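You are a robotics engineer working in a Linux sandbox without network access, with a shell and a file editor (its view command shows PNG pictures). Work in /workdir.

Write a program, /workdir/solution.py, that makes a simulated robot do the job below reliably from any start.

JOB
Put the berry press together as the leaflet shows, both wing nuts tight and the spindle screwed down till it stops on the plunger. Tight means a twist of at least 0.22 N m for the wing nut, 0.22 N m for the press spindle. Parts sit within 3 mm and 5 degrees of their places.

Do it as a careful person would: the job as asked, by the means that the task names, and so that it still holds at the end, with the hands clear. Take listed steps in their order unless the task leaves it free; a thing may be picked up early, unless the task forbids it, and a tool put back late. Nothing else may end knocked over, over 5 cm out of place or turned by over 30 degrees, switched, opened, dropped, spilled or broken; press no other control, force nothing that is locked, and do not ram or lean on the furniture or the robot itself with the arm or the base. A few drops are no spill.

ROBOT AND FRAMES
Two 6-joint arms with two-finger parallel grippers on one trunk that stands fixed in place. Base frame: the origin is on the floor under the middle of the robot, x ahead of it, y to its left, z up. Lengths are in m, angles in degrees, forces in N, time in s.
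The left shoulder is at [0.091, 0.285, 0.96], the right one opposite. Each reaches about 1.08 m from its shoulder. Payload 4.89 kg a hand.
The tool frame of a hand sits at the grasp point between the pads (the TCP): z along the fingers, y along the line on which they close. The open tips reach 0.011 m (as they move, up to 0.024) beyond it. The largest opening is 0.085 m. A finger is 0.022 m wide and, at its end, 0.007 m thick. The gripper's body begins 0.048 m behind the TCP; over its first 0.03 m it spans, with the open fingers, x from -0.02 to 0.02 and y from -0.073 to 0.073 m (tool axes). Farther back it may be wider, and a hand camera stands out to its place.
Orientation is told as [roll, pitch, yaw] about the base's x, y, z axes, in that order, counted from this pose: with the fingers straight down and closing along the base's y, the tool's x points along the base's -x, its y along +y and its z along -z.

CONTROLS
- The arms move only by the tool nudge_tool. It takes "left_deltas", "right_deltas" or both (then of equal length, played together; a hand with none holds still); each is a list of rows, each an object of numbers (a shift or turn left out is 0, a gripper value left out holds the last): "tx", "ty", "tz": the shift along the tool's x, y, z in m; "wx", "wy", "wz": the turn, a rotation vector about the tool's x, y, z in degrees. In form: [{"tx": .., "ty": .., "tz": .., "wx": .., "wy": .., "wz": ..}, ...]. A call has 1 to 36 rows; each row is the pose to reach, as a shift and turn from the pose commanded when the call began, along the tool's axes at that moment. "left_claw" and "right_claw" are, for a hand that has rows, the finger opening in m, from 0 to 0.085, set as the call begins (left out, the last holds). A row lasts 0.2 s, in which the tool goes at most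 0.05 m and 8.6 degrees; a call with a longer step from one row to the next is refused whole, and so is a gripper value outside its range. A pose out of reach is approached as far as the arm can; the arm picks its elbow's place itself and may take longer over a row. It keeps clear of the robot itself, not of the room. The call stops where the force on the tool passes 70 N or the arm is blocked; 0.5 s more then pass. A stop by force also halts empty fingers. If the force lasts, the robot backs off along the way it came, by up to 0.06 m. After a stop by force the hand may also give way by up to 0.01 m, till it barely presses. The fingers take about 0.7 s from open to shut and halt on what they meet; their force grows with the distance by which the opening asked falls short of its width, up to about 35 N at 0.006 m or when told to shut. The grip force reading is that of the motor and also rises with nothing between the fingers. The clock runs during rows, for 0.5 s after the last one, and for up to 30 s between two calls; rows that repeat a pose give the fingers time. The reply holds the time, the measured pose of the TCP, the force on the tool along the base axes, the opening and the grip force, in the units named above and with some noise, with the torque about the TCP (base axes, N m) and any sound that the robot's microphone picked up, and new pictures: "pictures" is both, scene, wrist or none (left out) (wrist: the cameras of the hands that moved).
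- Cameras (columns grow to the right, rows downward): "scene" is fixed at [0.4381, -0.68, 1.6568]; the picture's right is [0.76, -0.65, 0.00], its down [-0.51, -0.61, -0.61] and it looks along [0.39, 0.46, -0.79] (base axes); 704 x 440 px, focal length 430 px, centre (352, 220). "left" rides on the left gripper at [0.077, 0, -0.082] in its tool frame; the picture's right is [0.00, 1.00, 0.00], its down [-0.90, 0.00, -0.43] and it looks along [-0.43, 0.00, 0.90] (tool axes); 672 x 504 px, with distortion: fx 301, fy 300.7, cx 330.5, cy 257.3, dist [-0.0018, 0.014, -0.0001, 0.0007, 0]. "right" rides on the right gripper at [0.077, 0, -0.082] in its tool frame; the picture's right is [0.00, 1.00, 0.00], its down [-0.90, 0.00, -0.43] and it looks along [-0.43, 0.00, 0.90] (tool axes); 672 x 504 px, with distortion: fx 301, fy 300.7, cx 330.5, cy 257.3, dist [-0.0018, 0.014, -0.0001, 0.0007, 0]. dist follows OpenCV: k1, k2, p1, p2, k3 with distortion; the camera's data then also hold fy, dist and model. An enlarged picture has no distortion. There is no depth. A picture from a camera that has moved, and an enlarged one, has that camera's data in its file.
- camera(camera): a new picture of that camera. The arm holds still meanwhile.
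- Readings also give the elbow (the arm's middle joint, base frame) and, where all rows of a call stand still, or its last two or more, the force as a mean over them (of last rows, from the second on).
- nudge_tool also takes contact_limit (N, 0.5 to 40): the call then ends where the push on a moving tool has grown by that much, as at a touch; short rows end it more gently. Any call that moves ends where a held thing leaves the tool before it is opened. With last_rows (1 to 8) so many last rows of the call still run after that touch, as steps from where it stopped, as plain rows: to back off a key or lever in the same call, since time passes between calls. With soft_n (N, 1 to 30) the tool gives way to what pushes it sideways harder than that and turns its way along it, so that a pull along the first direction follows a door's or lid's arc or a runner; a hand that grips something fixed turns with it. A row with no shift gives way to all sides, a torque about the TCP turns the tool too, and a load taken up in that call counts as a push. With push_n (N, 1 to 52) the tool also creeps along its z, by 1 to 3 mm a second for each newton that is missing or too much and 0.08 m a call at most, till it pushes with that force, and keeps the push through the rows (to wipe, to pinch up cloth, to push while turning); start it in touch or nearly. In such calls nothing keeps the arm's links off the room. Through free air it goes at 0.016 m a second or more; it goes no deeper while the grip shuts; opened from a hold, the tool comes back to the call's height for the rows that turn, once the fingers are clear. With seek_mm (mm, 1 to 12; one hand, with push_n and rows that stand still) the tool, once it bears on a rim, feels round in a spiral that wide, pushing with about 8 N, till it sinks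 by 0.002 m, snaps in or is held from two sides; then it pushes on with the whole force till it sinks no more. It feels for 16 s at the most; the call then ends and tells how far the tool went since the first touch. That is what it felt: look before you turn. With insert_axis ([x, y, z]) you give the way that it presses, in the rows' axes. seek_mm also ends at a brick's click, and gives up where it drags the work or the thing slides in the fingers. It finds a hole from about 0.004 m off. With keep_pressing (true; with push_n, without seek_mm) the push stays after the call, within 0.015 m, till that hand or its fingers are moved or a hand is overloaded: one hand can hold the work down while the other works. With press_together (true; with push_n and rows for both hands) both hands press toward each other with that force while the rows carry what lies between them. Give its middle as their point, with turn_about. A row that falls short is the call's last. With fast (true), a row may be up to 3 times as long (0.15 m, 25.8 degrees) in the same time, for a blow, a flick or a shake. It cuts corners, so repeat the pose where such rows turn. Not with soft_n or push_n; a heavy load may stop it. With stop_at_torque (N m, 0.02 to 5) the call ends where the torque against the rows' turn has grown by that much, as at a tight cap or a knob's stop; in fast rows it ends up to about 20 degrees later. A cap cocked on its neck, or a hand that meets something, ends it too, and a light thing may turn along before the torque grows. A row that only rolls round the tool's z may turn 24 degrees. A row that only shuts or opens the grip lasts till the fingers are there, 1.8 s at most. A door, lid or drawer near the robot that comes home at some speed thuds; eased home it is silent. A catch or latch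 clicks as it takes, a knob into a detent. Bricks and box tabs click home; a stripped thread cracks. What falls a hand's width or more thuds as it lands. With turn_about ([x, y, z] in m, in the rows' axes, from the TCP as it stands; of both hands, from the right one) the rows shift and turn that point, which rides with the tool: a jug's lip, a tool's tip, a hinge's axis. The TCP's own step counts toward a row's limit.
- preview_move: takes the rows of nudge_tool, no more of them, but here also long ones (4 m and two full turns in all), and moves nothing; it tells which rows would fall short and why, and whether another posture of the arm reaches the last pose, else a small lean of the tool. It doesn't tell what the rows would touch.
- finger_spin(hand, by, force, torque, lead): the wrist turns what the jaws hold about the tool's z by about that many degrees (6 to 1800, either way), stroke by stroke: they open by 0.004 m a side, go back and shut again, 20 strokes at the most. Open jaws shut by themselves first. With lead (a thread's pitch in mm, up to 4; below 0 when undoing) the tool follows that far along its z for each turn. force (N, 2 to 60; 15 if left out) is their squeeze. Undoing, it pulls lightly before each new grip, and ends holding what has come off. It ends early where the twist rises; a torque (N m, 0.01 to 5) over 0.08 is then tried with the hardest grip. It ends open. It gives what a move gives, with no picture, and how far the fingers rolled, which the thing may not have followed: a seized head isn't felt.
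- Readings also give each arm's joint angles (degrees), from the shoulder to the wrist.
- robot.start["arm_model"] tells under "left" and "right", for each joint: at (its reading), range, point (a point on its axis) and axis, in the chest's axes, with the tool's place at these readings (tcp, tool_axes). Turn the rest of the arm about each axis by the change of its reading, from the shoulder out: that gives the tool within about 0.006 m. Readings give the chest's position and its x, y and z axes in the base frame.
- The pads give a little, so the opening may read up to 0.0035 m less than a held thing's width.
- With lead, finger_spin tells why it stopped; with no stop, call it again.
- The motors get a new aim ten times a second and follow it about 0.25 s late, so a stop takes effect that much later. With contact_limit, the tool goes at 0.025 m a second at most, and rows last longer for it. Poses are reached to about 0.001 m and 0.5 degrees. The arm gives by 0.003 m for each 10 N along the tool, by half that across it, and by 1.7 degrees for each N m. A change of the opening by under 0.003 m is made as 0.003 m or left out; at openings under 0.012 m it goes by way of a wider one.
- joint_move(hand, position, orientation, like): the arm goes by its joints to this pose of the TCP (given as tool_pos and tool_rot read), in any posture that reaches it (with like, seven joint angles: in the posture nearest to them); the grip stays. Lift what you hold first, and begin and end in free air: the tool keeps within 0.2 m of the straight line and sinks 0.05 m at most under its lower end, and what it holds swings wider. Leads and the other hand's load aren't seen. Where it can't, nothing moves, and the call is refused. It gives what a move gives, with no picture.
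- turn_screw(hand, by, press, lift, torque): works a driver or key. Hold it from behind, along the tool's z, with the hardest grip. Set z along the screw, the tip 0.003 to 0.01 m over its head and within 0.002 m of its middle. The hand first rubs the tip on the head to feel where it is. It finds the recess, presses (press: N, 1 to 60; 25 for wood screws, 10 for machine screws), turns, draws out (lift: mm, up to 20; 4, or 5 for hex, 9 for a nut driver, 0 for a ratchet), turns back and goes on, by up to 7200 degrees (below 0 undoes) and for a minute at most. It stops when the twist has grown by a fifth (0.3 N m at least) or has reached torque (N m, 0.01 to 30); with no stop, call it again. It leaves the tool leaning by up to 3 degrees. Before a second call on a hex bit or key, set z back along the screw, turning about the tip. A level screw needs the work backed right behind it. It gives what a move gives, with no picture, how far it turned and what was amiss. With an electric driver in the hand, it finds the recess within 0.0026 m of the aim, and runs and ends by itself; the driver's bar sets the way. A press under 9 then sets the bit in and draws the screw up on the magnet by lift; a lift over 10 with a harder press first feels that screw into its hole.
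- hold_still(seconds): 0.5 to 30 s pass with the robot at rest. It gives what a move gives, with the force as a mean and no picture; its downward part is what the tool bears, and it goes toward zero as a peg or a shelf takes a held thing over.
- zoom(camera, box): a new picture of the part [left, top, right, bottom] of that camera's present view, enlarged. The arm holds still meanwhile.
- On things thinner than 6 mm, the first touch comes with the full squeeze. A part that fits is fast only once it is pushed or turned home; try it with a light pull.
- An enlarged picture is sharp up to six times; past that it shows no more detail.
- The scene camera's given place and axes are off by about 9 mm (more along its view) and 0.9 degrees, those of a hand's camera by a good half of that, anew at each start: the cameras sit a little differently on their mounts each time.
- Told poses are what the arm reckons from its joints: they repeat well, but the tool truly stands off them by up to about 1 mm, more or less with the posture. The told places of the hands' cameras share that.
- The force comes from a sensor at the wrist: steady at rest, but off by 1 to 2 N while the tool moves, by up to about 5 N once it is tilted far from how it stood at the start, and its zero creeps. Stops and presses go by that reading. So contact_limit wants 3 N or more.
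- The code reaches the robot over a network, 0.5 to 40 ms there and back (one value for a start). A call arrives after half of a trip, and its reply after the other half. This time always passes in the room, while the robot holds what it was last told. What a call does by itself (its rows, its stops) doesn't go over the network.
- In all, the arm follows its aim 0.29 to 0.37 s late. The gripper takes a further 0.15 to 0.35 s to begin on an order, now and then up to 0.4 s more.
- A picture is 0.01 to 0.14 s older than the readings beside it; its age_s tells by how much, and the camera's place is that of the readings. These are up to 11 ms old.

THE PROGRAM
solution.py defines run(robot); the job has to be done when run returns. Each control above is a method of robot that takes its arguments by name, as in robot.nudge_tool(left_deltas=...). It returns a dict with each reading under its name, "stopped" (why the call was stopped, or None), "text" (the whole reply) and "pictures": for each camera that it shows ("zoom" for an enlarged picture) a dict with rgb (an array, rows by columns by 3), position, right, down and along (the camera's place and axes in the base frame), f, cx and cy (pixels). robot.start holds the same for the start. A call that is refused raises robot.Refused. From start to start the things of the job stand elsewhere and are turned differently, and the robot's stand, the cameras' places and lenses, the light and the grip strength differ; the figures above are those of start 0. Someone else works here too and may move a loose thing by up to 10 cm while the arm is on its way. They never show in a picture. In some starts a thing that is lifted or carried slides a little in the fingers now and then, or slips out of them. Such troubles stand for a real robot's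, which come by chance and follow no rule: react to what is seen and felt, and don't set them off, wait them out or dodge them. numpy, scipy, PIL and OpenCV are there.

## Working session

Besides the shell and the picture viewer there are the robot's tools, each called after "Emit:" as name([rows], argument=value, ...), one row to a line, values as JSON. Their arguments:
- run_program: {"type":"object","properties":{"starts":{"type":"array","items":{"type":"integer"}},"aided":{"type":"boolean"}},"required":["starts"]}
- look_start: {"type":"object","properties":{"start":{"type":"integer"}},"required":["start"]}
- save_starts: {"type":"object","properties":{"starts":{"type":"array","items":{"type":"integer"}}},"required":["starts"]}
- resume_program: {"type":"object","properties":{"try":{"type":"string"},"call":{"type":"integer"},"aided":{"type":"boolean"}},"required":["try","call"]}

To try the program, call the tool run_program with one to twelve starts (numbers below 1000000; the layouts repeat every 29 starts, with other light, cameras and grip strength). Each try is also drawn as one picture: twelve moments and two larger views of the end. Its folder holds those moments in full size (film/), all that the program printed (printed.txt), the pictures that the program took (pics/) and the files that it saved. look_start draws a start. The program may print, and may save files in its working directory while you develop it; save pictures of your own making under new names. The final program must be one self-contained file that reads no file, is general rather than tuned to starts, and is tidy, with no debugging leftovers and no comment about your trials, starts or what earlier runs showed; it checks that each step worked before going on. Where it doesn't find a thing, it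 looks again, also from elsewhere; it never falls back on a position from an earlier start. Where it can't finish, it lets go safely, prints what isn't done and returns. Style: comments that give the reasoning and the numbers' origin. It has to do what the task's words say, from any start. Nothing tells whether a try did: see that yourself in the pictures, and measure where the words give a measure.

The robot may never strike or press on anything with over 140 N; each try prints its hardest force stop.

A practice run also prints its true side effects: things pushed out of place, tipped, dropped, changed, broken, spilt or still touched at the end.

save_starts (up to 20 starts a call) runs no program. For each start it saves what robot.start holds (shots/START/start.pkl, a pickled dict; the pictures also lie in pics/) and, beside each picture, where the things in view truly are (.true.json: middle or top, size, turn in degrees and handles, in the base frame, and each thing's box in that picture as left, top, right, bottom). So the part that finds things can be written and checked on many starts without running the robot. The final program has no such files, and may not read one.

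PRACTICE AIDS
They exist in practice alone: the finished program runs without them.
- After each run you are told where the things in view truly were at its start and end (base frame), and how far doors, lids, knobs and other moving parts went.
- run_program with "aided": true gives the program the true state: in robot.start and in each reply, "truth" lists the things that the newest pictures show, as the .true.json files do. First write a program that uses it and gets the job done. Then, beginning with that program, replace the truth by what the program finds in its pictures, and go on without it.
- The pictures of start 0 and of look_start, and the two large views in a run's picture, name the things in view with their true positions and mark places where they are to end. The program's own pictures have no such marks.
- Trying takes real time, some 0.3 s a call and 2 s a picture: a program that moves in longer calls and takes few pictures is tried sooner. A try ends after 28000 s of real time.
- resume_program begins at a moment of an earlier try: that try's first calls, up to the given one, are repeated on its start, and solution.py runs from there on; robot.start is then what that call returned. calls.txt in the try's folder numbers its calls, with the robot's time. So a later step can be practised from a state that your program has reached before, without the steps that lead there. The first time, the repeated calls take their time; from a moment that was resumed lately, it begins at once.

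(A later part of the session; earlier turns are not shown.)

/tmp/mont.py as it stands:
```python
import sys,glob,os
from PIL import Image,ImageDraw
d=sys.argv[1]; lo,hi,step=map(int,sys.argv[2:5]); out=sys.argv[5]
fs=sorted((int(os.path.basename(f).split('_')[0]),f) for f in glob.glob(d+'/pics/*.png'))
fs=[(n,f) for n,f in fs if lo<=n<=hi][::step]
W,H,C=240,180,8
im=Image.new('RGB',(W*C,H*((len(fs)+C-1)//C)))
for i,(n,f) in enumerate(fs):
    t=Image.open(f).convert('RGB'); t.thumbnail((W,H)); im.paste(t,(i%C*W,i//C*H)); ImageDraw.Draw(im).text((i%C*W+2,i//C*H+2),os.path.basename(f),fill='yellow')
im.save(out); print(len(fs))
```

View /tmp/m.png

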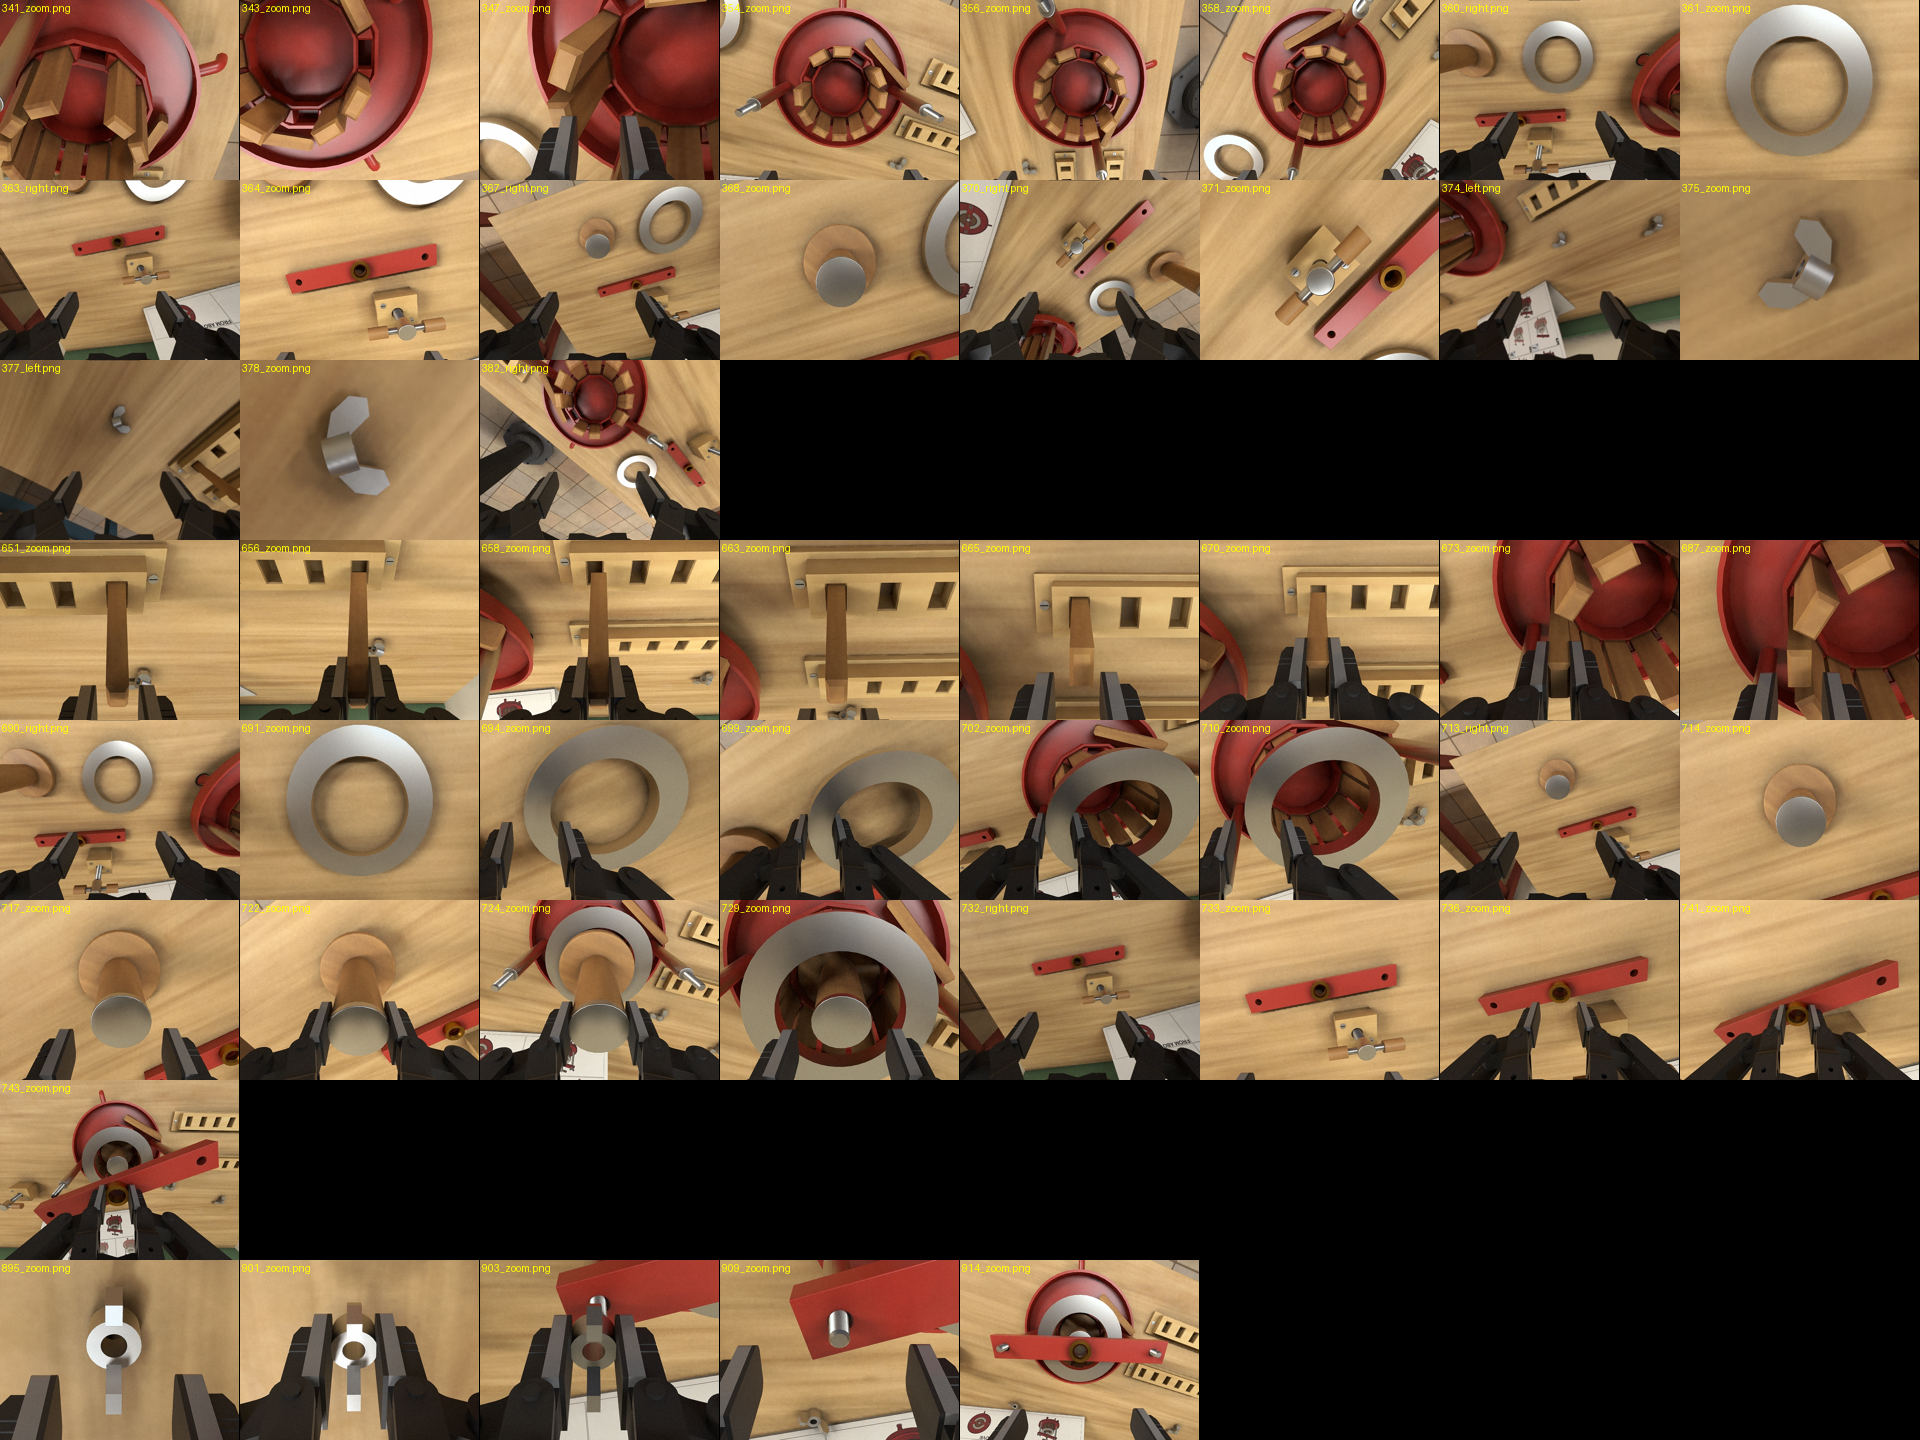

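```bash
cd /workdir; python /tmp/mont.py runs/038_start2004 215 339 1 /tmp/m1.png; python -c "
from PIL import Image
import glob
a=[Image.open('/tmp/m1.png')]
fs=[glob.glob(f'runs/038_start2004/pics/{n}_*.png')[0] for n in (901,903,909)]
im=Image.new('RGB',(1920,a[0].height+480)); im.paste(a[0],(0,0))
for i,f in enumerate(fs):
    t=Image.open(f).convert('RGB'); t.thumbnail((640,480)); im.paste(t,(640*i,a[0].height))
im.save('/tmp/m.png')"; cat runs/038_start2004/pics/90[139]_zoom.json | tr -d ' \n' | cut -c1-1500; echo; sed -n '835,856p' runs/038_start2004/calls.txt | tr '\n' ';'
```

```text
39
{"position":[0.6701,-0.2479,0.8683],"right":[0.9999,-0.0116,0.0005],"down":[-0.0107,-0.9047,0.4259],"along":[-0.0045,-0.4259,-0.9048],"f":887.0,"cx":325.9,"cy":45.7,"age_s":0.114}{"position":[0.7272,-0.276,1.0648],"right":[0.0047,1.0,-0.005],"down":[0.9004,-0.0021,0.4349],"along":[0.435,-0.0065,-0.9004],"f":887.0,"cx":325.9,"cy":48.7,"age_s":0.107}{"position":[0.7389,-0.2764,1.0518],"right":[0.0082,0.9999,0.0],"down":[0.903,-0.0074,0.4295],"along":[0.4295,-0.0035,-0.9031],"f":919.4,"cx":328.6,"cy":111.4,"age_s":0.124}

835 1856.9 s nudge_tool;836 1856.9 s zoom;837 1858.0 s nudge_tool;838 1859.7 s nudge_tool;839 1861.0 s nudge_tool;840 1862.3 s nudge_tool;841 1862.3 s zoom;842 1870.8 s nudge_tool;843 1870.8 s zoom;844 1873.3 s nudge_tool;845 1874.4 s nudge_tool;846 1875.5 s nudge_tool;847 1877.1 s nudge_tool;848 1879.2 s nudge_tool;849 1879.2 s zoom;850 1880.3 s nudge_tool;851 1881.8 s nudge_tool;852 1883.5 s nudge_tool;853 1884.8 s nudge_tool;854 1884.8 s zoom;855 1887.6 s nudge_tool;856 1887.6 s zoom;
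```

View /tmp/m.png

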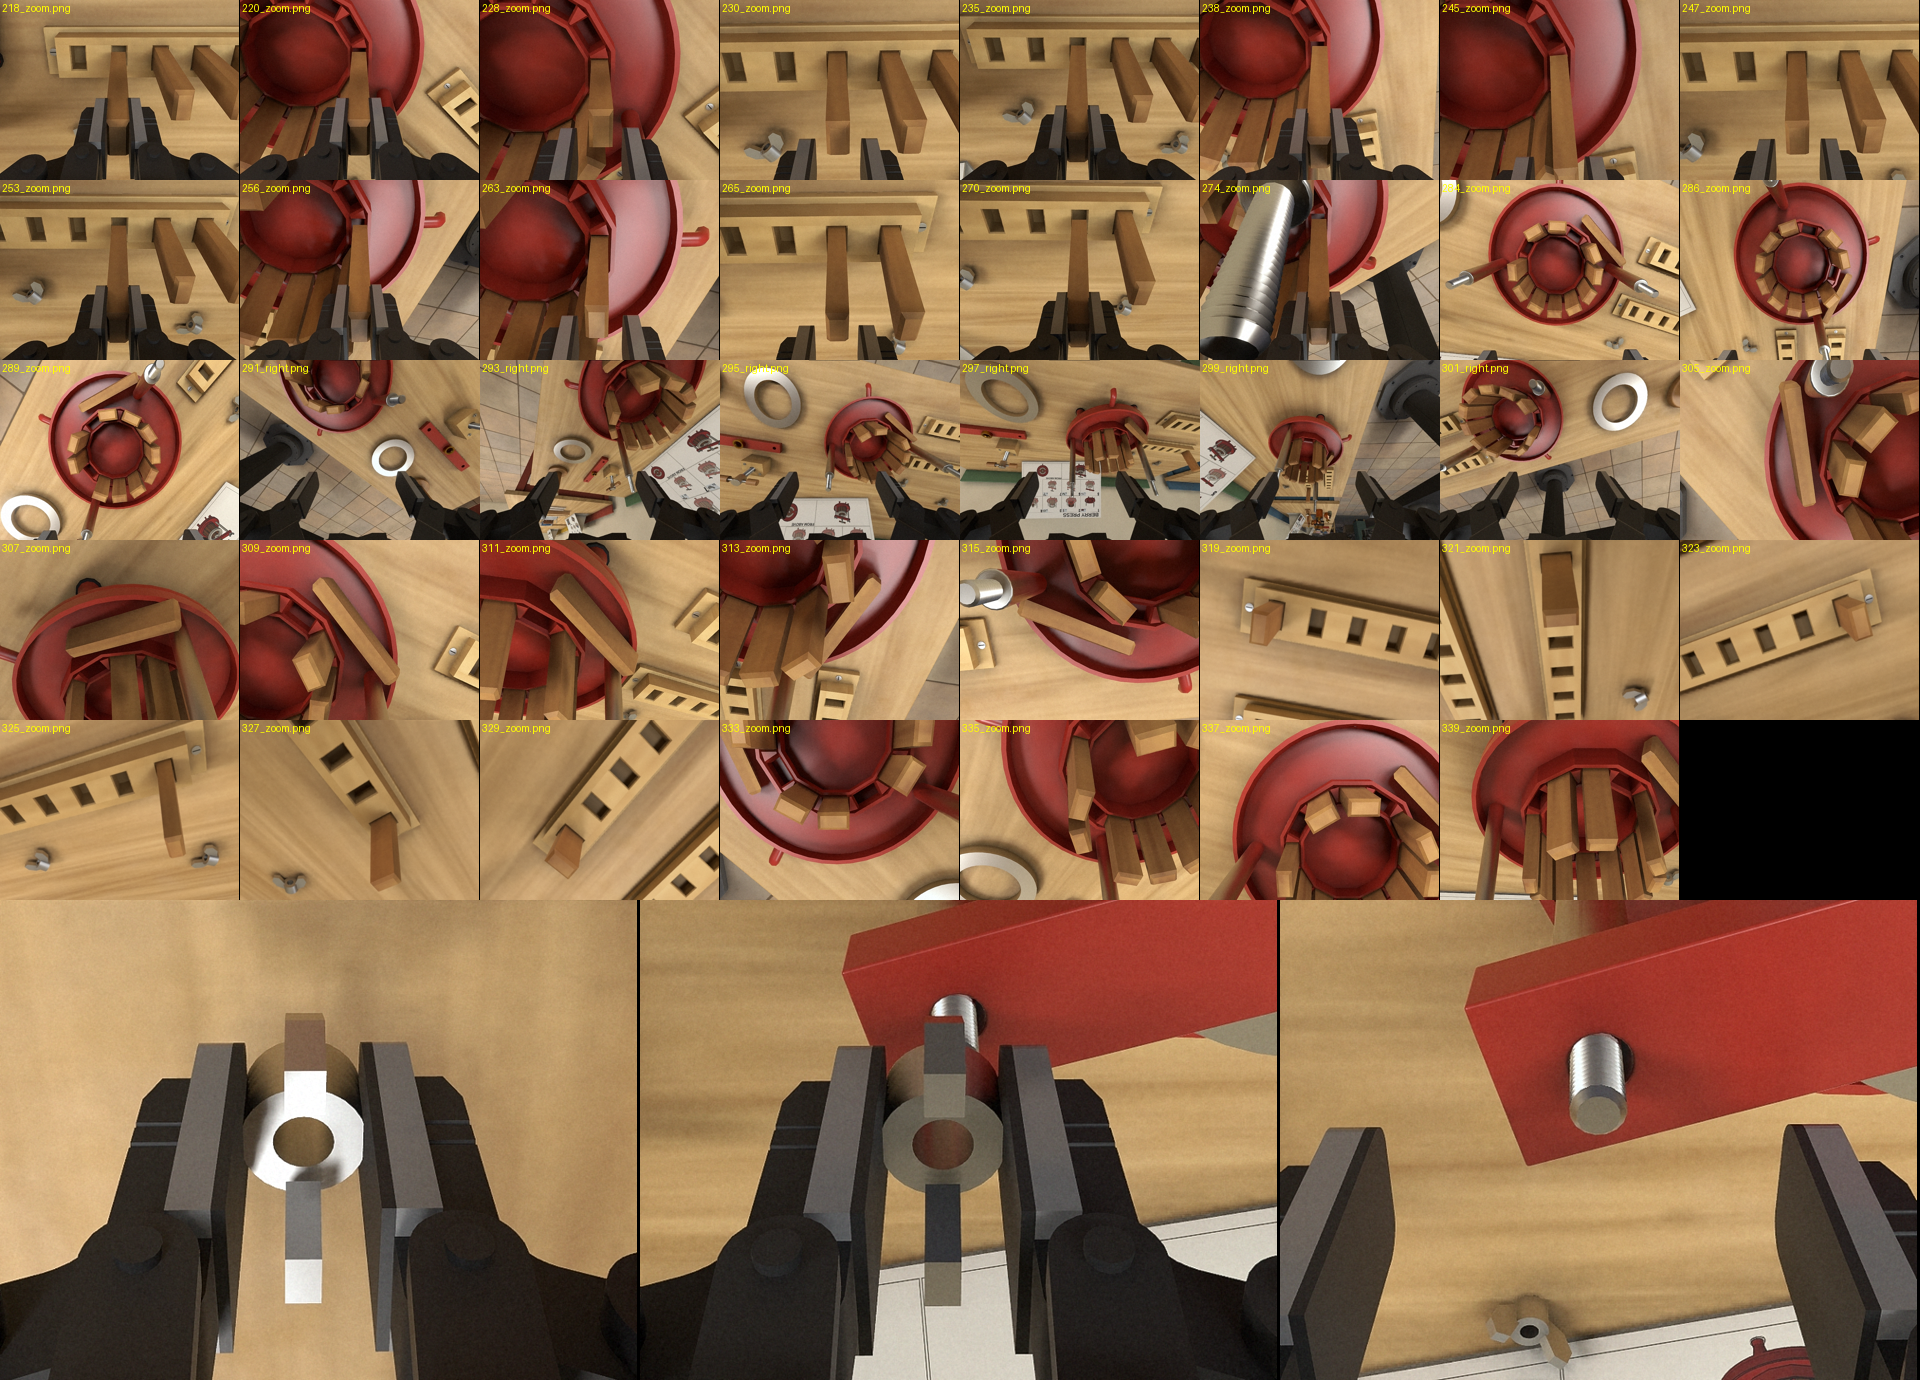

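```bash
cd /workdir && python -c "
from PIL import Image
import glob
fs=[glob.glob(f'runs/038_start2004/pics/{n}_*.png')[0] for n in (238,245,256,263,274,284)]
im=Image.new('RGB',(1920,960))
for i,f in enumerate(fs):
    t=Image.open(f).convert('RGB'); t.thumbnail((640,480)); im.paste(t,(640*(i%3),480*(i//3)))
im.save('/tmp/m.png')"; for n in 220 228 238 245 256 263 274 743 845; do echo -n "$n "; cat runs/038_start2004/pics/${n}_zoom.json | tr -d ' \n'; echo; done; sed -n '225,275p' runs/038_start2004/calls.txt | awk '{printf "%s:%s:%s ", $1,$2,substr($4,1,4)}'; echo; cat dev/x_case2.py | head -50; sed -n 1,193p src/p3_view.py | grep -v '#dev'
```

```text
220 {"position":[0.6876,-0.1903,0.9909],"right":[-0.7236,0.6901,-0.0021],"down":[0.6257,0.6573,0.4201],"along":[0.2913,0.3027,-0.9075],"f":622.7,"cx":338.4,"cy":201.7,"age_s":0.105}
228 {"position":[0.6871,-0.1915,0.9977],"right":[-0.7239,0.6899,0.0025],"down":[0.6239,0.6531,0.4292],"along":[0.2944,0.3123,-0.9032],"f":802.7,"cx":342.8,"cy":264.1,"age_s":0.116}
238 {"position":[0.7044,-0.2511,0.9843],"right":[-0.9712,0.2381,0.01],"down":[0.2034,0.8062,0.5555],"along":[0.1243,0.5415,-0.8314],"f":636.4,"cx":339.5,"cy":230.1,"age_s":0.134}
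245 {"position":[0.7039,-0.258,1.0103],"right":[-0.971,0.2389,0.0097],"down":[0.2038,0.8058,0.556],"along":[0.1251,0.5419,-0.8311],"f":889.2,"cx":342.1,"cy":334.8,"age_s":0.123}
256 {"position":[0.7533,-0.2807,0.9749],"right":[-0.9559,-0.2938,0.002],"down":[-0.2376,0.7773,0.5825],"along":[-0.1727,0.5564,-0.8128],"f":610.6,"cx":340.3,"cy":221.8,"age_s":0.128}
263 {"position":[0.7522,-0.2888,0.9828],"right":[-0.9562,-0.2919,-0.0198],"down":[-0.2485,0.7744,0.5818],"along":[-0.1546,0.5613,-0.8131],"f":793.3,"cx":344.1,"cy":286.5,"age_s":0.112}
274 {"position":[0.8171,-0.2886,0.9592],"right":[-0.6899,-0.724,-0.0022],"down":[-0.519,0.4925,0.6986],"along":[-0.5048,0.4831,-0.7155],"f":597.1,"cx":338.3,"cy":243.4,"age_s":0.115}
743 {"position":[0.7005,-0.1833,1.0788],"right":[-0.0217,0.9998,-0.0036],"down":[0.9019,0.0211,0.4316],"along":[0.4315,0.0061,-0.9021],"f":303.5,"cx":331.5,"cy":257.7,"age_s":0.114}
845 {"position":[0.6999,-0.1734,1.079],"right":[0.1075,0.9942,0.0072],"down":[0.8901,-0.0996,0.4448],"along":[0.4429,-0.0414,-0.8956],"f":303.5,"cx":331.5,"cy":257.7,"age_s":0.129}
225:386.4:nudg 226:387.5:nudg 227:389.2:nudg 228:390.7:nudg 229:390.8:zoom 230:397.6:nudg 231:397.6:zoom 232:398.7:nudg 233:400.4:nudg 234:401.7:nudg 235:403.0:nudg 236:403.0:zoom 237:412.9:nudg 238:414.6:nudg 239:414.6:zoom 240:415.9:nudg 241:417.9:nudg 242:419.0:nudg 243:420.1:nudg 244:422.8:nudg 245:424.1:nudg 246:425.6:nudg 247:430.1:nudg 248:431.8:nudg 249:431.8:zoom 250:434.5:nudg 251:434.6:zoom 252:439.1:nudg 253:439.1:zoom 254:442.8:nudg 255:442.8:came 256:446.9:nudg 257:446.9:came 258:451.1:nudg 259:451.1:came 260:453.1:nudg 261:453.1:came 262:456.7:nudg 263:456.7:came 264:460.7:nudg 265:460.8:came 266:472.7:nudg 267:474.2:nudg 268:474.2:zoom 269:477.7:nudg 270:477.8:zoom 271:481.1:nudg 272:481.1:zoom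 273:483.1:nudg 274:483.1:zoom 275:486.4:nudg 
import sys; K=int(sys.argv[1]); sys.argv=['x','-']
exec(open('/workdir/dev/x_case.py').read())
T0=Dry.take
def take(s,move,lift=True):
    U=s.at(move.name)@move.grip.pose
    print('   take',move.arm.side,'w %.1f open %.1f'%(move.grip.width*1e3,move.grip.opening*1e3),'tilt %.0f'%angle_between(U[:3,2],-UP),'side %.0f'%(90-angle_between(U[:3,1],UP)),show(move.grip.pose)[:3],'gap %.1f'%(1e3*s.gap(move.arm,U,move.grip.opening,ignore=(move.name,))),'->',show(move.goal),flush=True); T0(s,move,lift)
Dry.take=take
c=CASES[K]; j=case(*c); t=time.time()
try: j.steps()[5][1](); print('ok',j.mv,'%.0fs'%(time.time()-t))
except Trouble as e: print('FAIL',e,'%.0fs'%(time.time()-t))
# ------------------------------------------------------------------------------------------------ seeing

MOUNT_DOUBT = [4 * MM, 4 * MM, 9 * MM, 0.6, 0.6, 0.6]       # how far a camera may sit off its told place


class View:
    """One picture of a hand camera, with the hand that shows in it."""

    def __init__(self, picture, hand, mount, wood=None):
        self.rgb, self.hand, self.wood = picture['rgb'], hand, wood
        axes = Rotation.from_matrix(np.array([picture[k] for k in ('right', 'down', 'along')]).T).as_matrix()
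        self.told = pose(picture['position'], axes)
        self.focal = np.array([picture['f'], picture.get('fy', picture['f'])])
        self.centre = np.array([picture['cx'], picture['cy']]) - 0.5    # told from the pixel's corner
        self.lens = np.array(picture.get('dist', np.zeros(5)), float)
        # In logarithms, brightness and colour cast are mere offsets.
        logs = np.log(cv2.GaussianBlur(self.rgb.astype('f4'), (0, 0), 0.9) + 6)
        self.colour = np.dstack([logs[..., 0] - logs[..., 1], logs[..., 1] - logs[..., 2], logs[..., 1]])
        self.remount(mount)

    def remount(self, mount):
        """Takes the camera's true seat (shift and turn in its own axes) into account."""
        self.pose = self.told @ pose(mount[:3], mount[3:])
        self.eye = self.pose[:3, 3]

    def pixels(self, points):
        local = (points - self.eye) @ self.pose[:3, :3]
        depth = np.maximum(local[..., 2], 1e-3)
        x, y = np.clip(local[..., 0] / depth, -3, 3), np.clip(local[..., 1] / depth, -3, 3)
        k1, k2, p1, p2, _ = self.lens
        r2 = x * x + y * y
        gain = 1 + k1 * r2 + k2 * r2 * r2
        return np.stack([x * gain + 2 * p1 * x * y + p2 * (r2 + 2 * x * x),
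                         y * gain + 2 * p2 * x * y + p1 * (r2 + 2 * y * y)], -1) * self.focal + self.centre

    def inside(self, pixels):
        return ((pixels > 4) & (pixels < np.array(self.rgb.shape[1::-1]) - 5)).all(-1)

    def pixel_size(self, point):
        return np.linalg.norm(point - self.eye) / self.focal[0]

    def across(self, points, tangents):
        """Where edges lie in the picture, and the direction across them."""
        at = self.pixels(points)
        along = unit(self.pixels(points + 1e-4 * tangents) - at)
        return at, np.stack([along[..., 1], -along[..., 0]], -1)

    def tone(self, name):
        """0 to 1 for each pixel: table, red paint, bare metal or oak, told by how its hue differs from the table's."""
        red, yellow = (self.colour[..., :2] - self.wood).transpose(2, 0, 1)
        ramp = lambda value, low, high: np.clip((value - low) / (high - low), 0, 1)
        if name == 'table':
            return ramp(-np.hypot(red, yellow / 1.8), -0.12, -0.06)
        if name == 'red':
            return ramp(red, 0.35, 0.55)
        if name == 'metal':
            return ramp(-yellow, 0.08, 0.18) * ramp(-red, -0.03, 0.04)
        return ramp(red - 0.3 * yellow, 0.025, 0.075) * ramp(yellow, -0.27, -0.17) * ramp(yellow / 2 - red, -0.3, -0.2)


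def sample(image, pixels):
    pixels = pixels.astype('f4')
    return cv2.remap(image, pixels[..., 0], pixels[..., 1], cv2.INTER_LINEAR, borderMode=cv2.BORDER_REPLICATE)


def visible_edges(view, solids, T, others=()):
    """The edges of a part at pose T that show in a view, in the part's frame."""
    eye = carry(inv(T), view.eye)
    points, tangents = (np.vstack(a) for a in zip(*(s.edges(eye) for s in solids)))
    keep = ~hidden(points + 0.5 * MM * unit(eye - points), eye, [(solids, np.eye(4))], -0.1 * MM)
    points, tangents = points[keep], tangents[keep]
    world = carry(T, points)
    keep = view.inside(view.pixels(world)) & ~hidden(world, view.eye, [view.hand, *others], 1 * MM)
    return points[keep], tangents[keep]


def contrast(change, signed):
    """The size of a step in colour across an edge; if `signed`, only a red that is brighter on its right counts."""
    return np.maximum(-change @ [1, 0, 1], 0) if signed else np.linalg.norm(change * [1.5, 1.5, 1], axis=-1)


def seek_edges(view, points, tangents, reach, signed):
    """Looks across each expected edge, `reach` pixels either way, for the clearest step in colour."""
    at, normal = view.across(points, tangents)
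    along = np.stack([-normal[:, 1], normal[:, 0]], -1)
    steps = np.arange(-np.ceil(reach) - 1.5, np.ceil(reach) + 1.6, 0.5)
    line = at[:, None] + steps[:, None] * normal[:, None]
    profile = sum(sample(view.colour, line + k * along[:, None]) for k in (-2, 0, 2)) / 3
    slope = contrast(profile[:, 2:] - profile[:, :-2], signed)
    steps = steps[1:-1]
    peak = (slope[:, 1:-1] >= slope[:, :-2]) & (slope[:, 1:-1] > slope[:, 2:])
    merit = np.where(peak, np.sqrt(slope[:, 1:-1]) * np.exp(-0.5 * (steps[1:-1] / reach) ** 2), 0)
    best, rows = merit.argmax(1) + 1, np.arange(len(at))
    before, top, after = (slope[rows, best + k] for k in (-1, 0, 1))
    offset = steps[best] + 0.25 * (before - after) / np.minimum(before - 2 * top + after, -1e-9)
    # The grain of the picture makes slopes of up to about 0.012 a pixel.
    return at + normal * offset[:, None], normal, (merit.max(1) > 0) & (top > 0.015)


def nudged(T, step, axes):
    """T shifted and turned about its own origin by six numbers that count along `axes`."""
    return pose(T[:3, 3] + axes @ step[:3], pose(turn=axes @ step[3:6])[:3, :3] @ T[:3, :3])


def fit_edges(views, edges_of, guess, doubt, axes=np.eye(3), reach=2 * MM, mount=None, signed=False):
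    """Fits a pose to the pictures; `doubt` is how far each of its six numbers may be off (0: it is known).

    With `mount`, the camera's seat is fitted along with it. Gives the pose, the share of the expected edges that
    were found within a pixel of their place, and the seat.
    """
    doubt = np.r_[doubt, np.zeros(6) if mount is None else MOUNT_DOUBT]
    free = np.flatnonzero(doubt)

    def unpack(z):
        step = np.zeros(12)
        step[free] = z * doubt[free]
        if mount is not None:
            for view in views:
                view.remount(mount + step[6:])
        return nudged(guess, step, axes), step[6:]

    def misses(z):
        T, _ = unpack(z)
        return np.concatenate([((view.pixels(carry(T, points)) - found) * normal).sum(1)
                               for view, points, found, normal in matches])

    z = np.zeros(len(free))
    for share in (1, 0.6, 0.35, 0.2, 0):
        T, _ = unpack(z)
        matches, weights, widths, expected = [], [], [], 0
        for view in views:
            points, tangents = edges_of(view, T)
            if len(points) < 10:
                continue
            size = view.pixel_size(carry(T, points.mean(0)))
            pixels = max(2.5, share * reach / size)
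            found, normal, clear = seek_edges(view, carry(T, points), tangents @ T[:3, :3].T, pixels, signed)
            matches.append((view, points[clear], found[clear], normal[clear]))
            # Neighbouring points share their errors: a picture is worth some 30 readings, good to 0.15 mm each.
            weights += [30 / len(points) / max(0.15 * MM / size, 0.4) ** 2] * clear.sum()
            widths += [pixels / 3] * clear.sum()
            expected += len(points)
        if len(weights) < 20:
            return guess, 0.0, mount
        miss = misses(z)
        slopes = np.array([(misses(z + 0.01 * e) - miss) / 0.01 for e in np.eye(len(z))]).T
        step = np.zeros(len(z))
        for _ in range(5):                                  # least squares that heed far-off points less and less
            weighted = slopes.T * weights / (1 + ((miss + slopes @ step) / widths) ** 2)
            step = -np.linalg.solve(weighted @ slopes + np.eye(len(z)), weighted @ miss + z)
        z = z + step
    quality = (abs(misses(z)) < 1.3).sum() / expected
    T, step = unpack(z)
    return T, quality, None if mount is None else mount + step


def scan_edges(views, edges_of, guesses, shifts, signed=False):
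    """Tries each guess at each shift and gives the pose whose edges lie best on those of the pictures."""
    grid = np.linalg.norm(shifts[1] - shifts[0])
    scores = np.zeros((len(guesses), len(shifts)))
    for view in views:
        blur = max(0.8, 0.45 * grid / view.pixel_size(guesses[0][:3, 3]))
        soft = cv2.GaussianBlur(view.colour, (0, 0), blur)
        for i, T in enumerate(guesses):
            points, tangents = edges_of(view, T)
            if len(points) < 10:
                continue
            pick = slice(None, None, 1 + len(points) // 250)
            points = carry(T, points[pick])
            _, normal = view.across(points, tangents[pick] @ T[:3, :3].T)
            at, span = view.pixels(points + shifts[:, None]), normal * 1.3 * blur
            step = contrast(sample(soft, at + span) - sample(soft, at - span), signed)
            scores[i] += (step / (step + 0.15)).mean(1)         # a faint edge counts nearly as much as a strong one
    i, j = np.unravel_index(scores.argmax(), scores.shape)
    return shifted(guesses[i], shifts[j])


def square(span, step, a=X, b=Y):
    ticks = np.arange(-round(span / step), round(span / step) + 1) * step
    return np.array([s * a + t * b for s in ticks for t in ticks])


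def ring_edges(view, T, others=()):
    """The top edges of the pan's twelve-sided ring of sockets: the sharpest mark that the pan has."""
    lines = [((a, t * a, RING_TOP), side * Y) for a, side in ((46.15, 1), (48.3, -1), (64.95, 1), (68.1, -1))
             for t in np.linspace(-.2, .2, 5)]
    lines += [((r, side * 12.8, RING_TOP), -side * X) for r in (54, 57, 60) for side in (1, -1)]
    points, tangents = (np.vstack([carry(spin(30 * k), a) for k in range(12)]) for a in zip(*lines))
    world = carry(T, points * MM)
    keep = view.inside(view.pixels(world)) & ~hidden(world, view.eye, [view.hand, *others], 1 * MM)
    return points[keep] * MM, tangents[keep]
```

View /tmp/m.png

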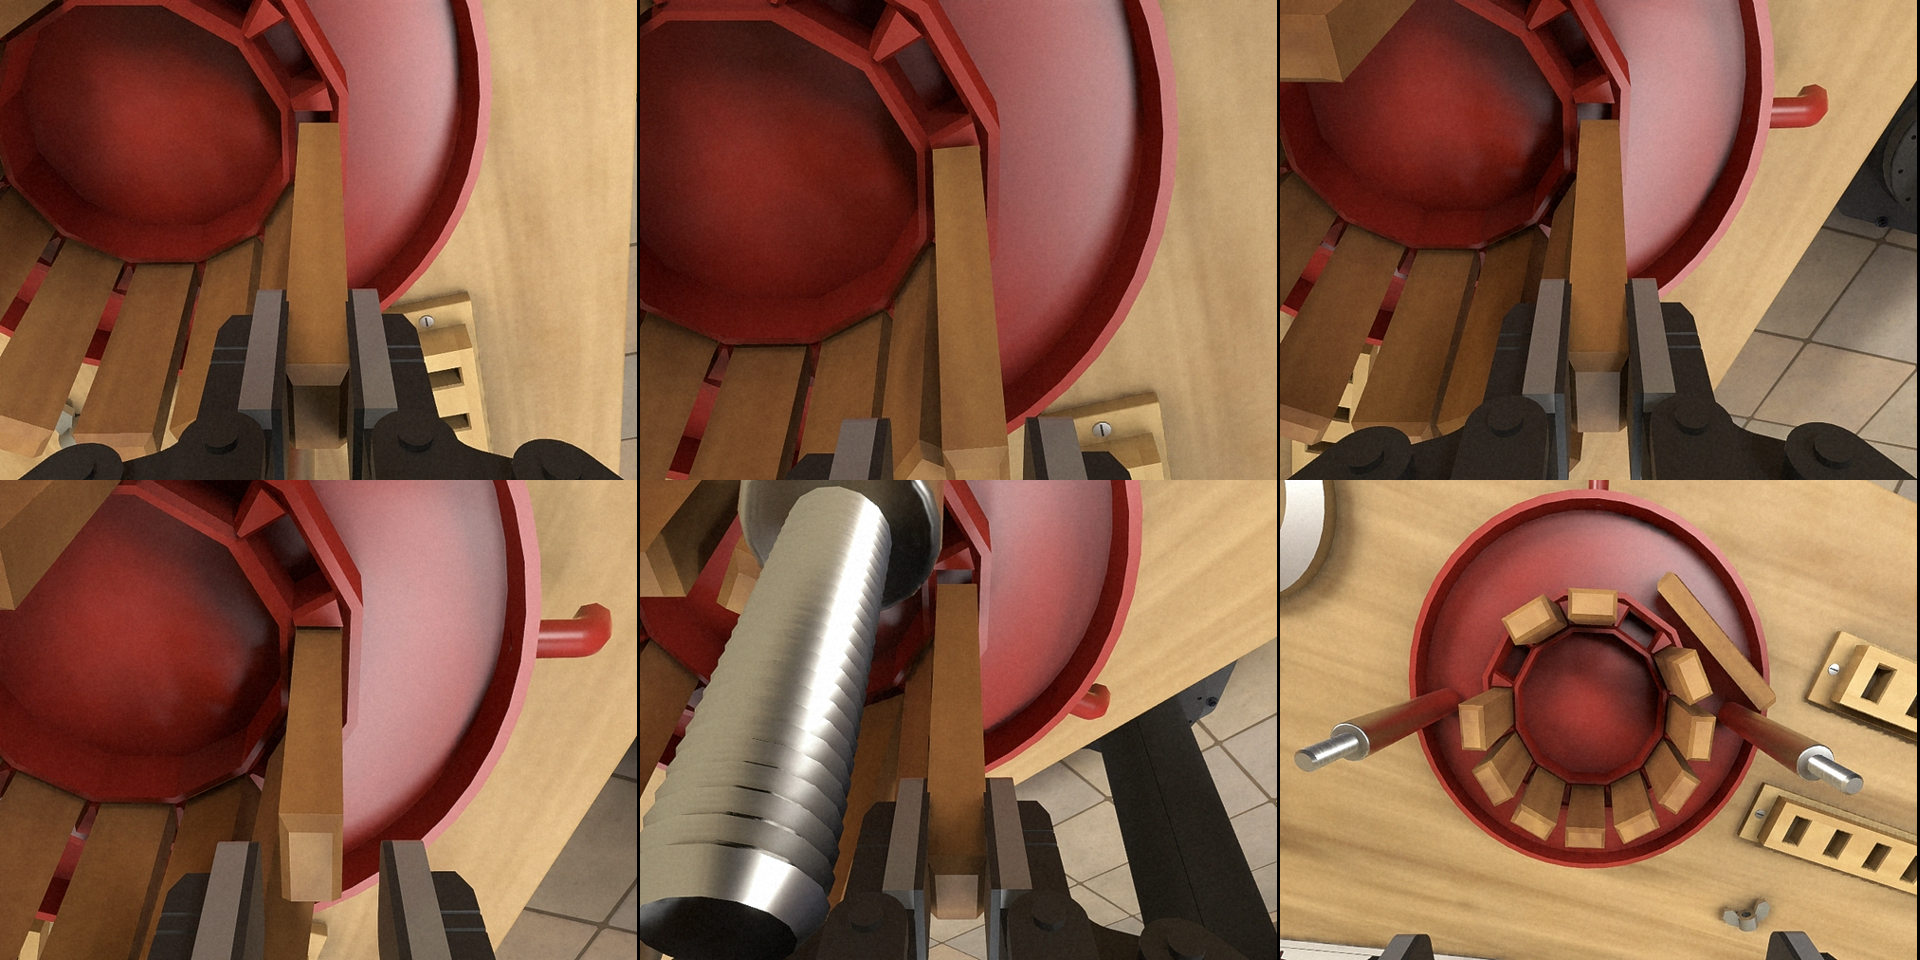

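```bash
cd /workdir; grep -n "#dev" src/p7_hand.py | cut -c1-260; ls runs/*/log.txt | wc -l; grep -h -i "in hand\|inhand\|  held" runs/03[3-7]*/log.txt | head -20; head -40 dev/x_sl.py; head -30 dev/rp.py; sed -n 1,198p src/p5_arm.py | grep -n "def look" -A32
```

```text
38:            log('refit', name, view.n, 'hidden')  #dev
43:        log('refit', name, view.n, show(S), 'moved', ((S - T)[:3, 3] * 1000).round(1), round(quality, 2))  #dev
60:        log('   crossing', show(self.at(name)))  #dev
86:            log('sight', name, view.n, show(rough)[:2], show(T), 'from last', ((rough[:3, 3] - last)[:2] * 1000).round(), round(quality, 2), round(shown, 2))  #dev
99:            log('candidate', name, show(rough)[:2], round(spot.score, 2))  #dev
159:        log('inspect', name, views[0].n, len(views), show(rough)[:3], show(T), 'tilt %.0f' % angle_between(T[:3, 2], UP), round(quality, 2), 'pos %.2f' % (score_at(grid, score)(carry(T, filling(solids, 200))) > 0).mean())  #dev
173:        log('hunt', name, views[0].n, len(views), *[(round(float(m), 2), show(T)[:3]) for m, T in suspects])  #dev
470:        log('TAKE', arm.side, name, show(self.at(name)), '->', show(move.goal), 'grip', show(grip.pose), grip.opening, 'tilt %.0f' % angle_between((self.at(name) @ grip.pose)[:3, 2], -UP))  #dev
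531:            log('in hand hidden', name, view.n)  #dev
534:        log('in hand', name, view.n, show(inv(arm.pose) @ tool), round(quality, 2))  #dev
543:                log('   wider', show(inv(arm.pose) @ tool), round(quality, 2))  #dev
570:        log('short %.1f' % ((arm.pose - T)[2, 3] * 1000))  #dev
83
in hand stave 0 43 [-0.1 -0.3  0.6 -0.3 -0.2 -0. ] 0.98
in hand stave 0 44 [-0.5 -0.1 -0.6 -0.1  0.1 -0.1] 0.98
in hand stave 1 47 [-0.2 -0.4  0.6 -0.3 -0.1 -0.1] 0.96
in hand hidden stave 1 48
in hand stave 2 51 [ 0.   0.   0.4  0.  -0.2  0. ] 0.91
in hand stave 2 52 [-0.1 -0.1  0.9 -0.   0.3  0. ] 0.99
in hand stave 3 55 [-0.5  0.   0.4  0.  -0.2  0. ] 0.91
in hand stave 3 56 [-0.4 -0.   0.5  0.1  0.2 -0. ] 0.94
in hand stave 4 59 [-0.   0.2  0.4  0.2 -0.2  0. ] 0.89
in hand stave 4 60 [ 0.2  0.3  3.2  0.  -0.1  0.1] 0.92
in hand stave 6 63 [ 0.1  0.1  0.4  0.1 -0.2 -0.1] 0.86
in hand stave 6 64 [-0.1 -0.4  0.2  0.1  0.1  0. ] 0.94
in hand stave 5 67 [ 0.3 -0.5  0.5 -0.5 -0.2  0. ] 0.9
in hand stave 5 68 [-0.5  0.2  0.7  0.1  0.3 -0.1] 0.95
in hand stave 7 71 [ 0.1 -0.5  0.6 -0.5 -0.2 -0.1] 0.92
in hand stave 7 72 [-0.3  0.  -0.2  0.1  0.1  0.1] 0.9
in hand stave 8 75 [-0.1 -0.5  0.5 -0.2 -0.3  0.2] 0.91
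in hand stave 8 76 [-0.   0.2  1.   0.2  0.   0.2] 0.91
in hand stave 9 79 [ 0.6 -0.4  0.5 -0.2 -0.5  0.1] 0.89
in hand stave 9 80 [-0.5 -0.2 -0.7  0.2  0.1  0.2] 0.86
def run(robot):
    robot = Counted(robot); job = Job(robot)
    skip(job, robot, 0); job.look_round(); skip(job, robot, 1)
    rng = np.random.default_rng(1); t0 = time.time(); names = ['wing nut 0', 'wing nut 1']
    desc = lambda T: 'lean %.0f roll %.0f' % (angle_between(T[:3, 2], UP), np.degrees(np.arcsin(T[2, 0])))
    for k in range(60):
        if time.time() - t0 > 420: break
        name = names[k % 2]
        try:
            job.fallen.pop(name, None); T = job.at(name); move = None
            if k < 4: move = next(job.slides(name), None)
            else:
                want = [0, 20, 36, 50][rng.integers(4)]; PRESS[0] = [3, 7][rng.integers(2)]
                arm = job.nearest(T[:3, 3]); G = [g for _, g in job.takes(arm, name, T, presses(T, arm.heading(T[:3, 3])))]
                G.sort(key=lambda g: abs(g.cost * 5 - want)); room = job.room(name)
                for _ in range(60):
                    sh = 0.06 * toward(rng.uniform(0, 360)); m = job.middle(name)
                    if G and room[cell_of(m + sh)] > .05 and room[cell_of(m + sh / 2)] > .03 and flat_distance(m + sh, arm.base) < .95 and job.free(arm, [shifted(T, sh * s) @ G[0].pose for s in (.5, 1)], 0, .004, ignore=(name, 'table')):
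                        move = Move(arm, name, G[0], shifted(T, sh), 0); break
            if move is None: log('NONE', name); continue
            m = job.middle(name); sh = (move.goal - T)[:3, 3]; job.slide(move); job.locate(name); d = job.middle(name) - m; S = job.at(name)
            log('RESULT', name[-1], 'tilt %.0f' % (move.grip.cost * 5), 'N', PRESS[0], 'way %.0f' % wrap(bearing(sh) - bearing(T[:3, 2])), 'len %.0f got %.0f side %.0f' % (np.linalg.norm(sh) * 1e3, d @ unit(sh) * 1e3, cross(unit(sh), d)[2] * 1e3), desc(T), '->', desc(S), 'turn %.0f' % wrap(bearing(S[:3, 0]) - bearing(T[:3, 0])))
        except (Trouble, ValueError) as e:
            log('MISHAP', e, traceback.format_exc() if isinstance(e, ValueError) else ''); job.empty_hand()
            with suppress(Trouble): job.locate(name)
# rp.py run : replays look_round on stored pictures
exec(open('/workdir/dev/t.py').read())
def log(*a): print(*a)
def replay(run):
    P=views(run); s=int(run.split('start')[1])
    class Rb: start=pickle.load(open(f'/workdir/shots/{s%29}/start.pkl','rb'))
    j=Job(Rb); j.done=[]; N=[0]
    def play(self,poses,claw=None,**o): self.told=self.aim=poses[-1]; self.stopped=None
    def look(self,target=None,radius=None):
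        N[0]+=1; p=P[N[0]]; assert p['side']==self.side; v=mk(dict(p,wood=self.wood),self.mount); v.n=N[0]; return v
    Arm.play,Arm.look=play,look
    return j,P
if __name__=='__main__' and sys.argv[0].endswith('rp.py'):
    j,P=replay(sys.argv[1])
    try: j.look_round()
    except Exception as e: print('EXC',repr(e),spot.score)
    for n,(S,T) in j.things.items(): n[:5]=='stave' or print(n,show(T),S[0].low,S[0].high)
    if j.top is not None: cv2.imwrite('/workdir/v/a.png',(np.clip(j.room()*2500,0,255)[::-1,::-1]).astype('u1'))
179:    def look(self, target=None, radius=None):
180-        """A picture from where the hand is: the whole view, or enlarged about a ball at `target`."""
181-        if target is None:
182-            picture = self.robot.camera(camera=self.side)['pictures'][self.side]
183-        else:
184-            x, y, depth = carry(inv(self.pose @ CAMERA @ pose(self.mount[:3], self.mount[3:])), target)
185-            half = np.clip(301 * radius / depth * np.sqrt(1 + (x * x + y * y) / depth ** 2), 42, 252)
186-            u = np.clip(330.5 + 301 * x / depth, half * 4 / 3, 672 - half * 4 / 3)
187-            v = np.clip(257.3 + 301 * y / depth, half, 504 - half)
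188-            box = [int(k) for k in (u - half * 4 / 3, v - half, u + half * 4 / 3, v + half)]
189-            picture = self.robot.zoom(camera=self.side, box=box)['pictures']['zoom']
190-        before = self.pose
191-        self.biases = self.biases[-7:] + [picture['position'] - carry(self.told, CAMERA[:3, 3])]
192-        self.aim = shifted(self.aim, (self.pose - before)[:3, 3])
193-        picture['position'] = picture['position'] + self.level * UP
194-        view = View(picture, (gripper(round(max(self.width, 0) / MM))[:7], self.pose), self.mount, self.wood)
195-        keep(self, picture, view)  #dev
196-        return view
197-
198-
```

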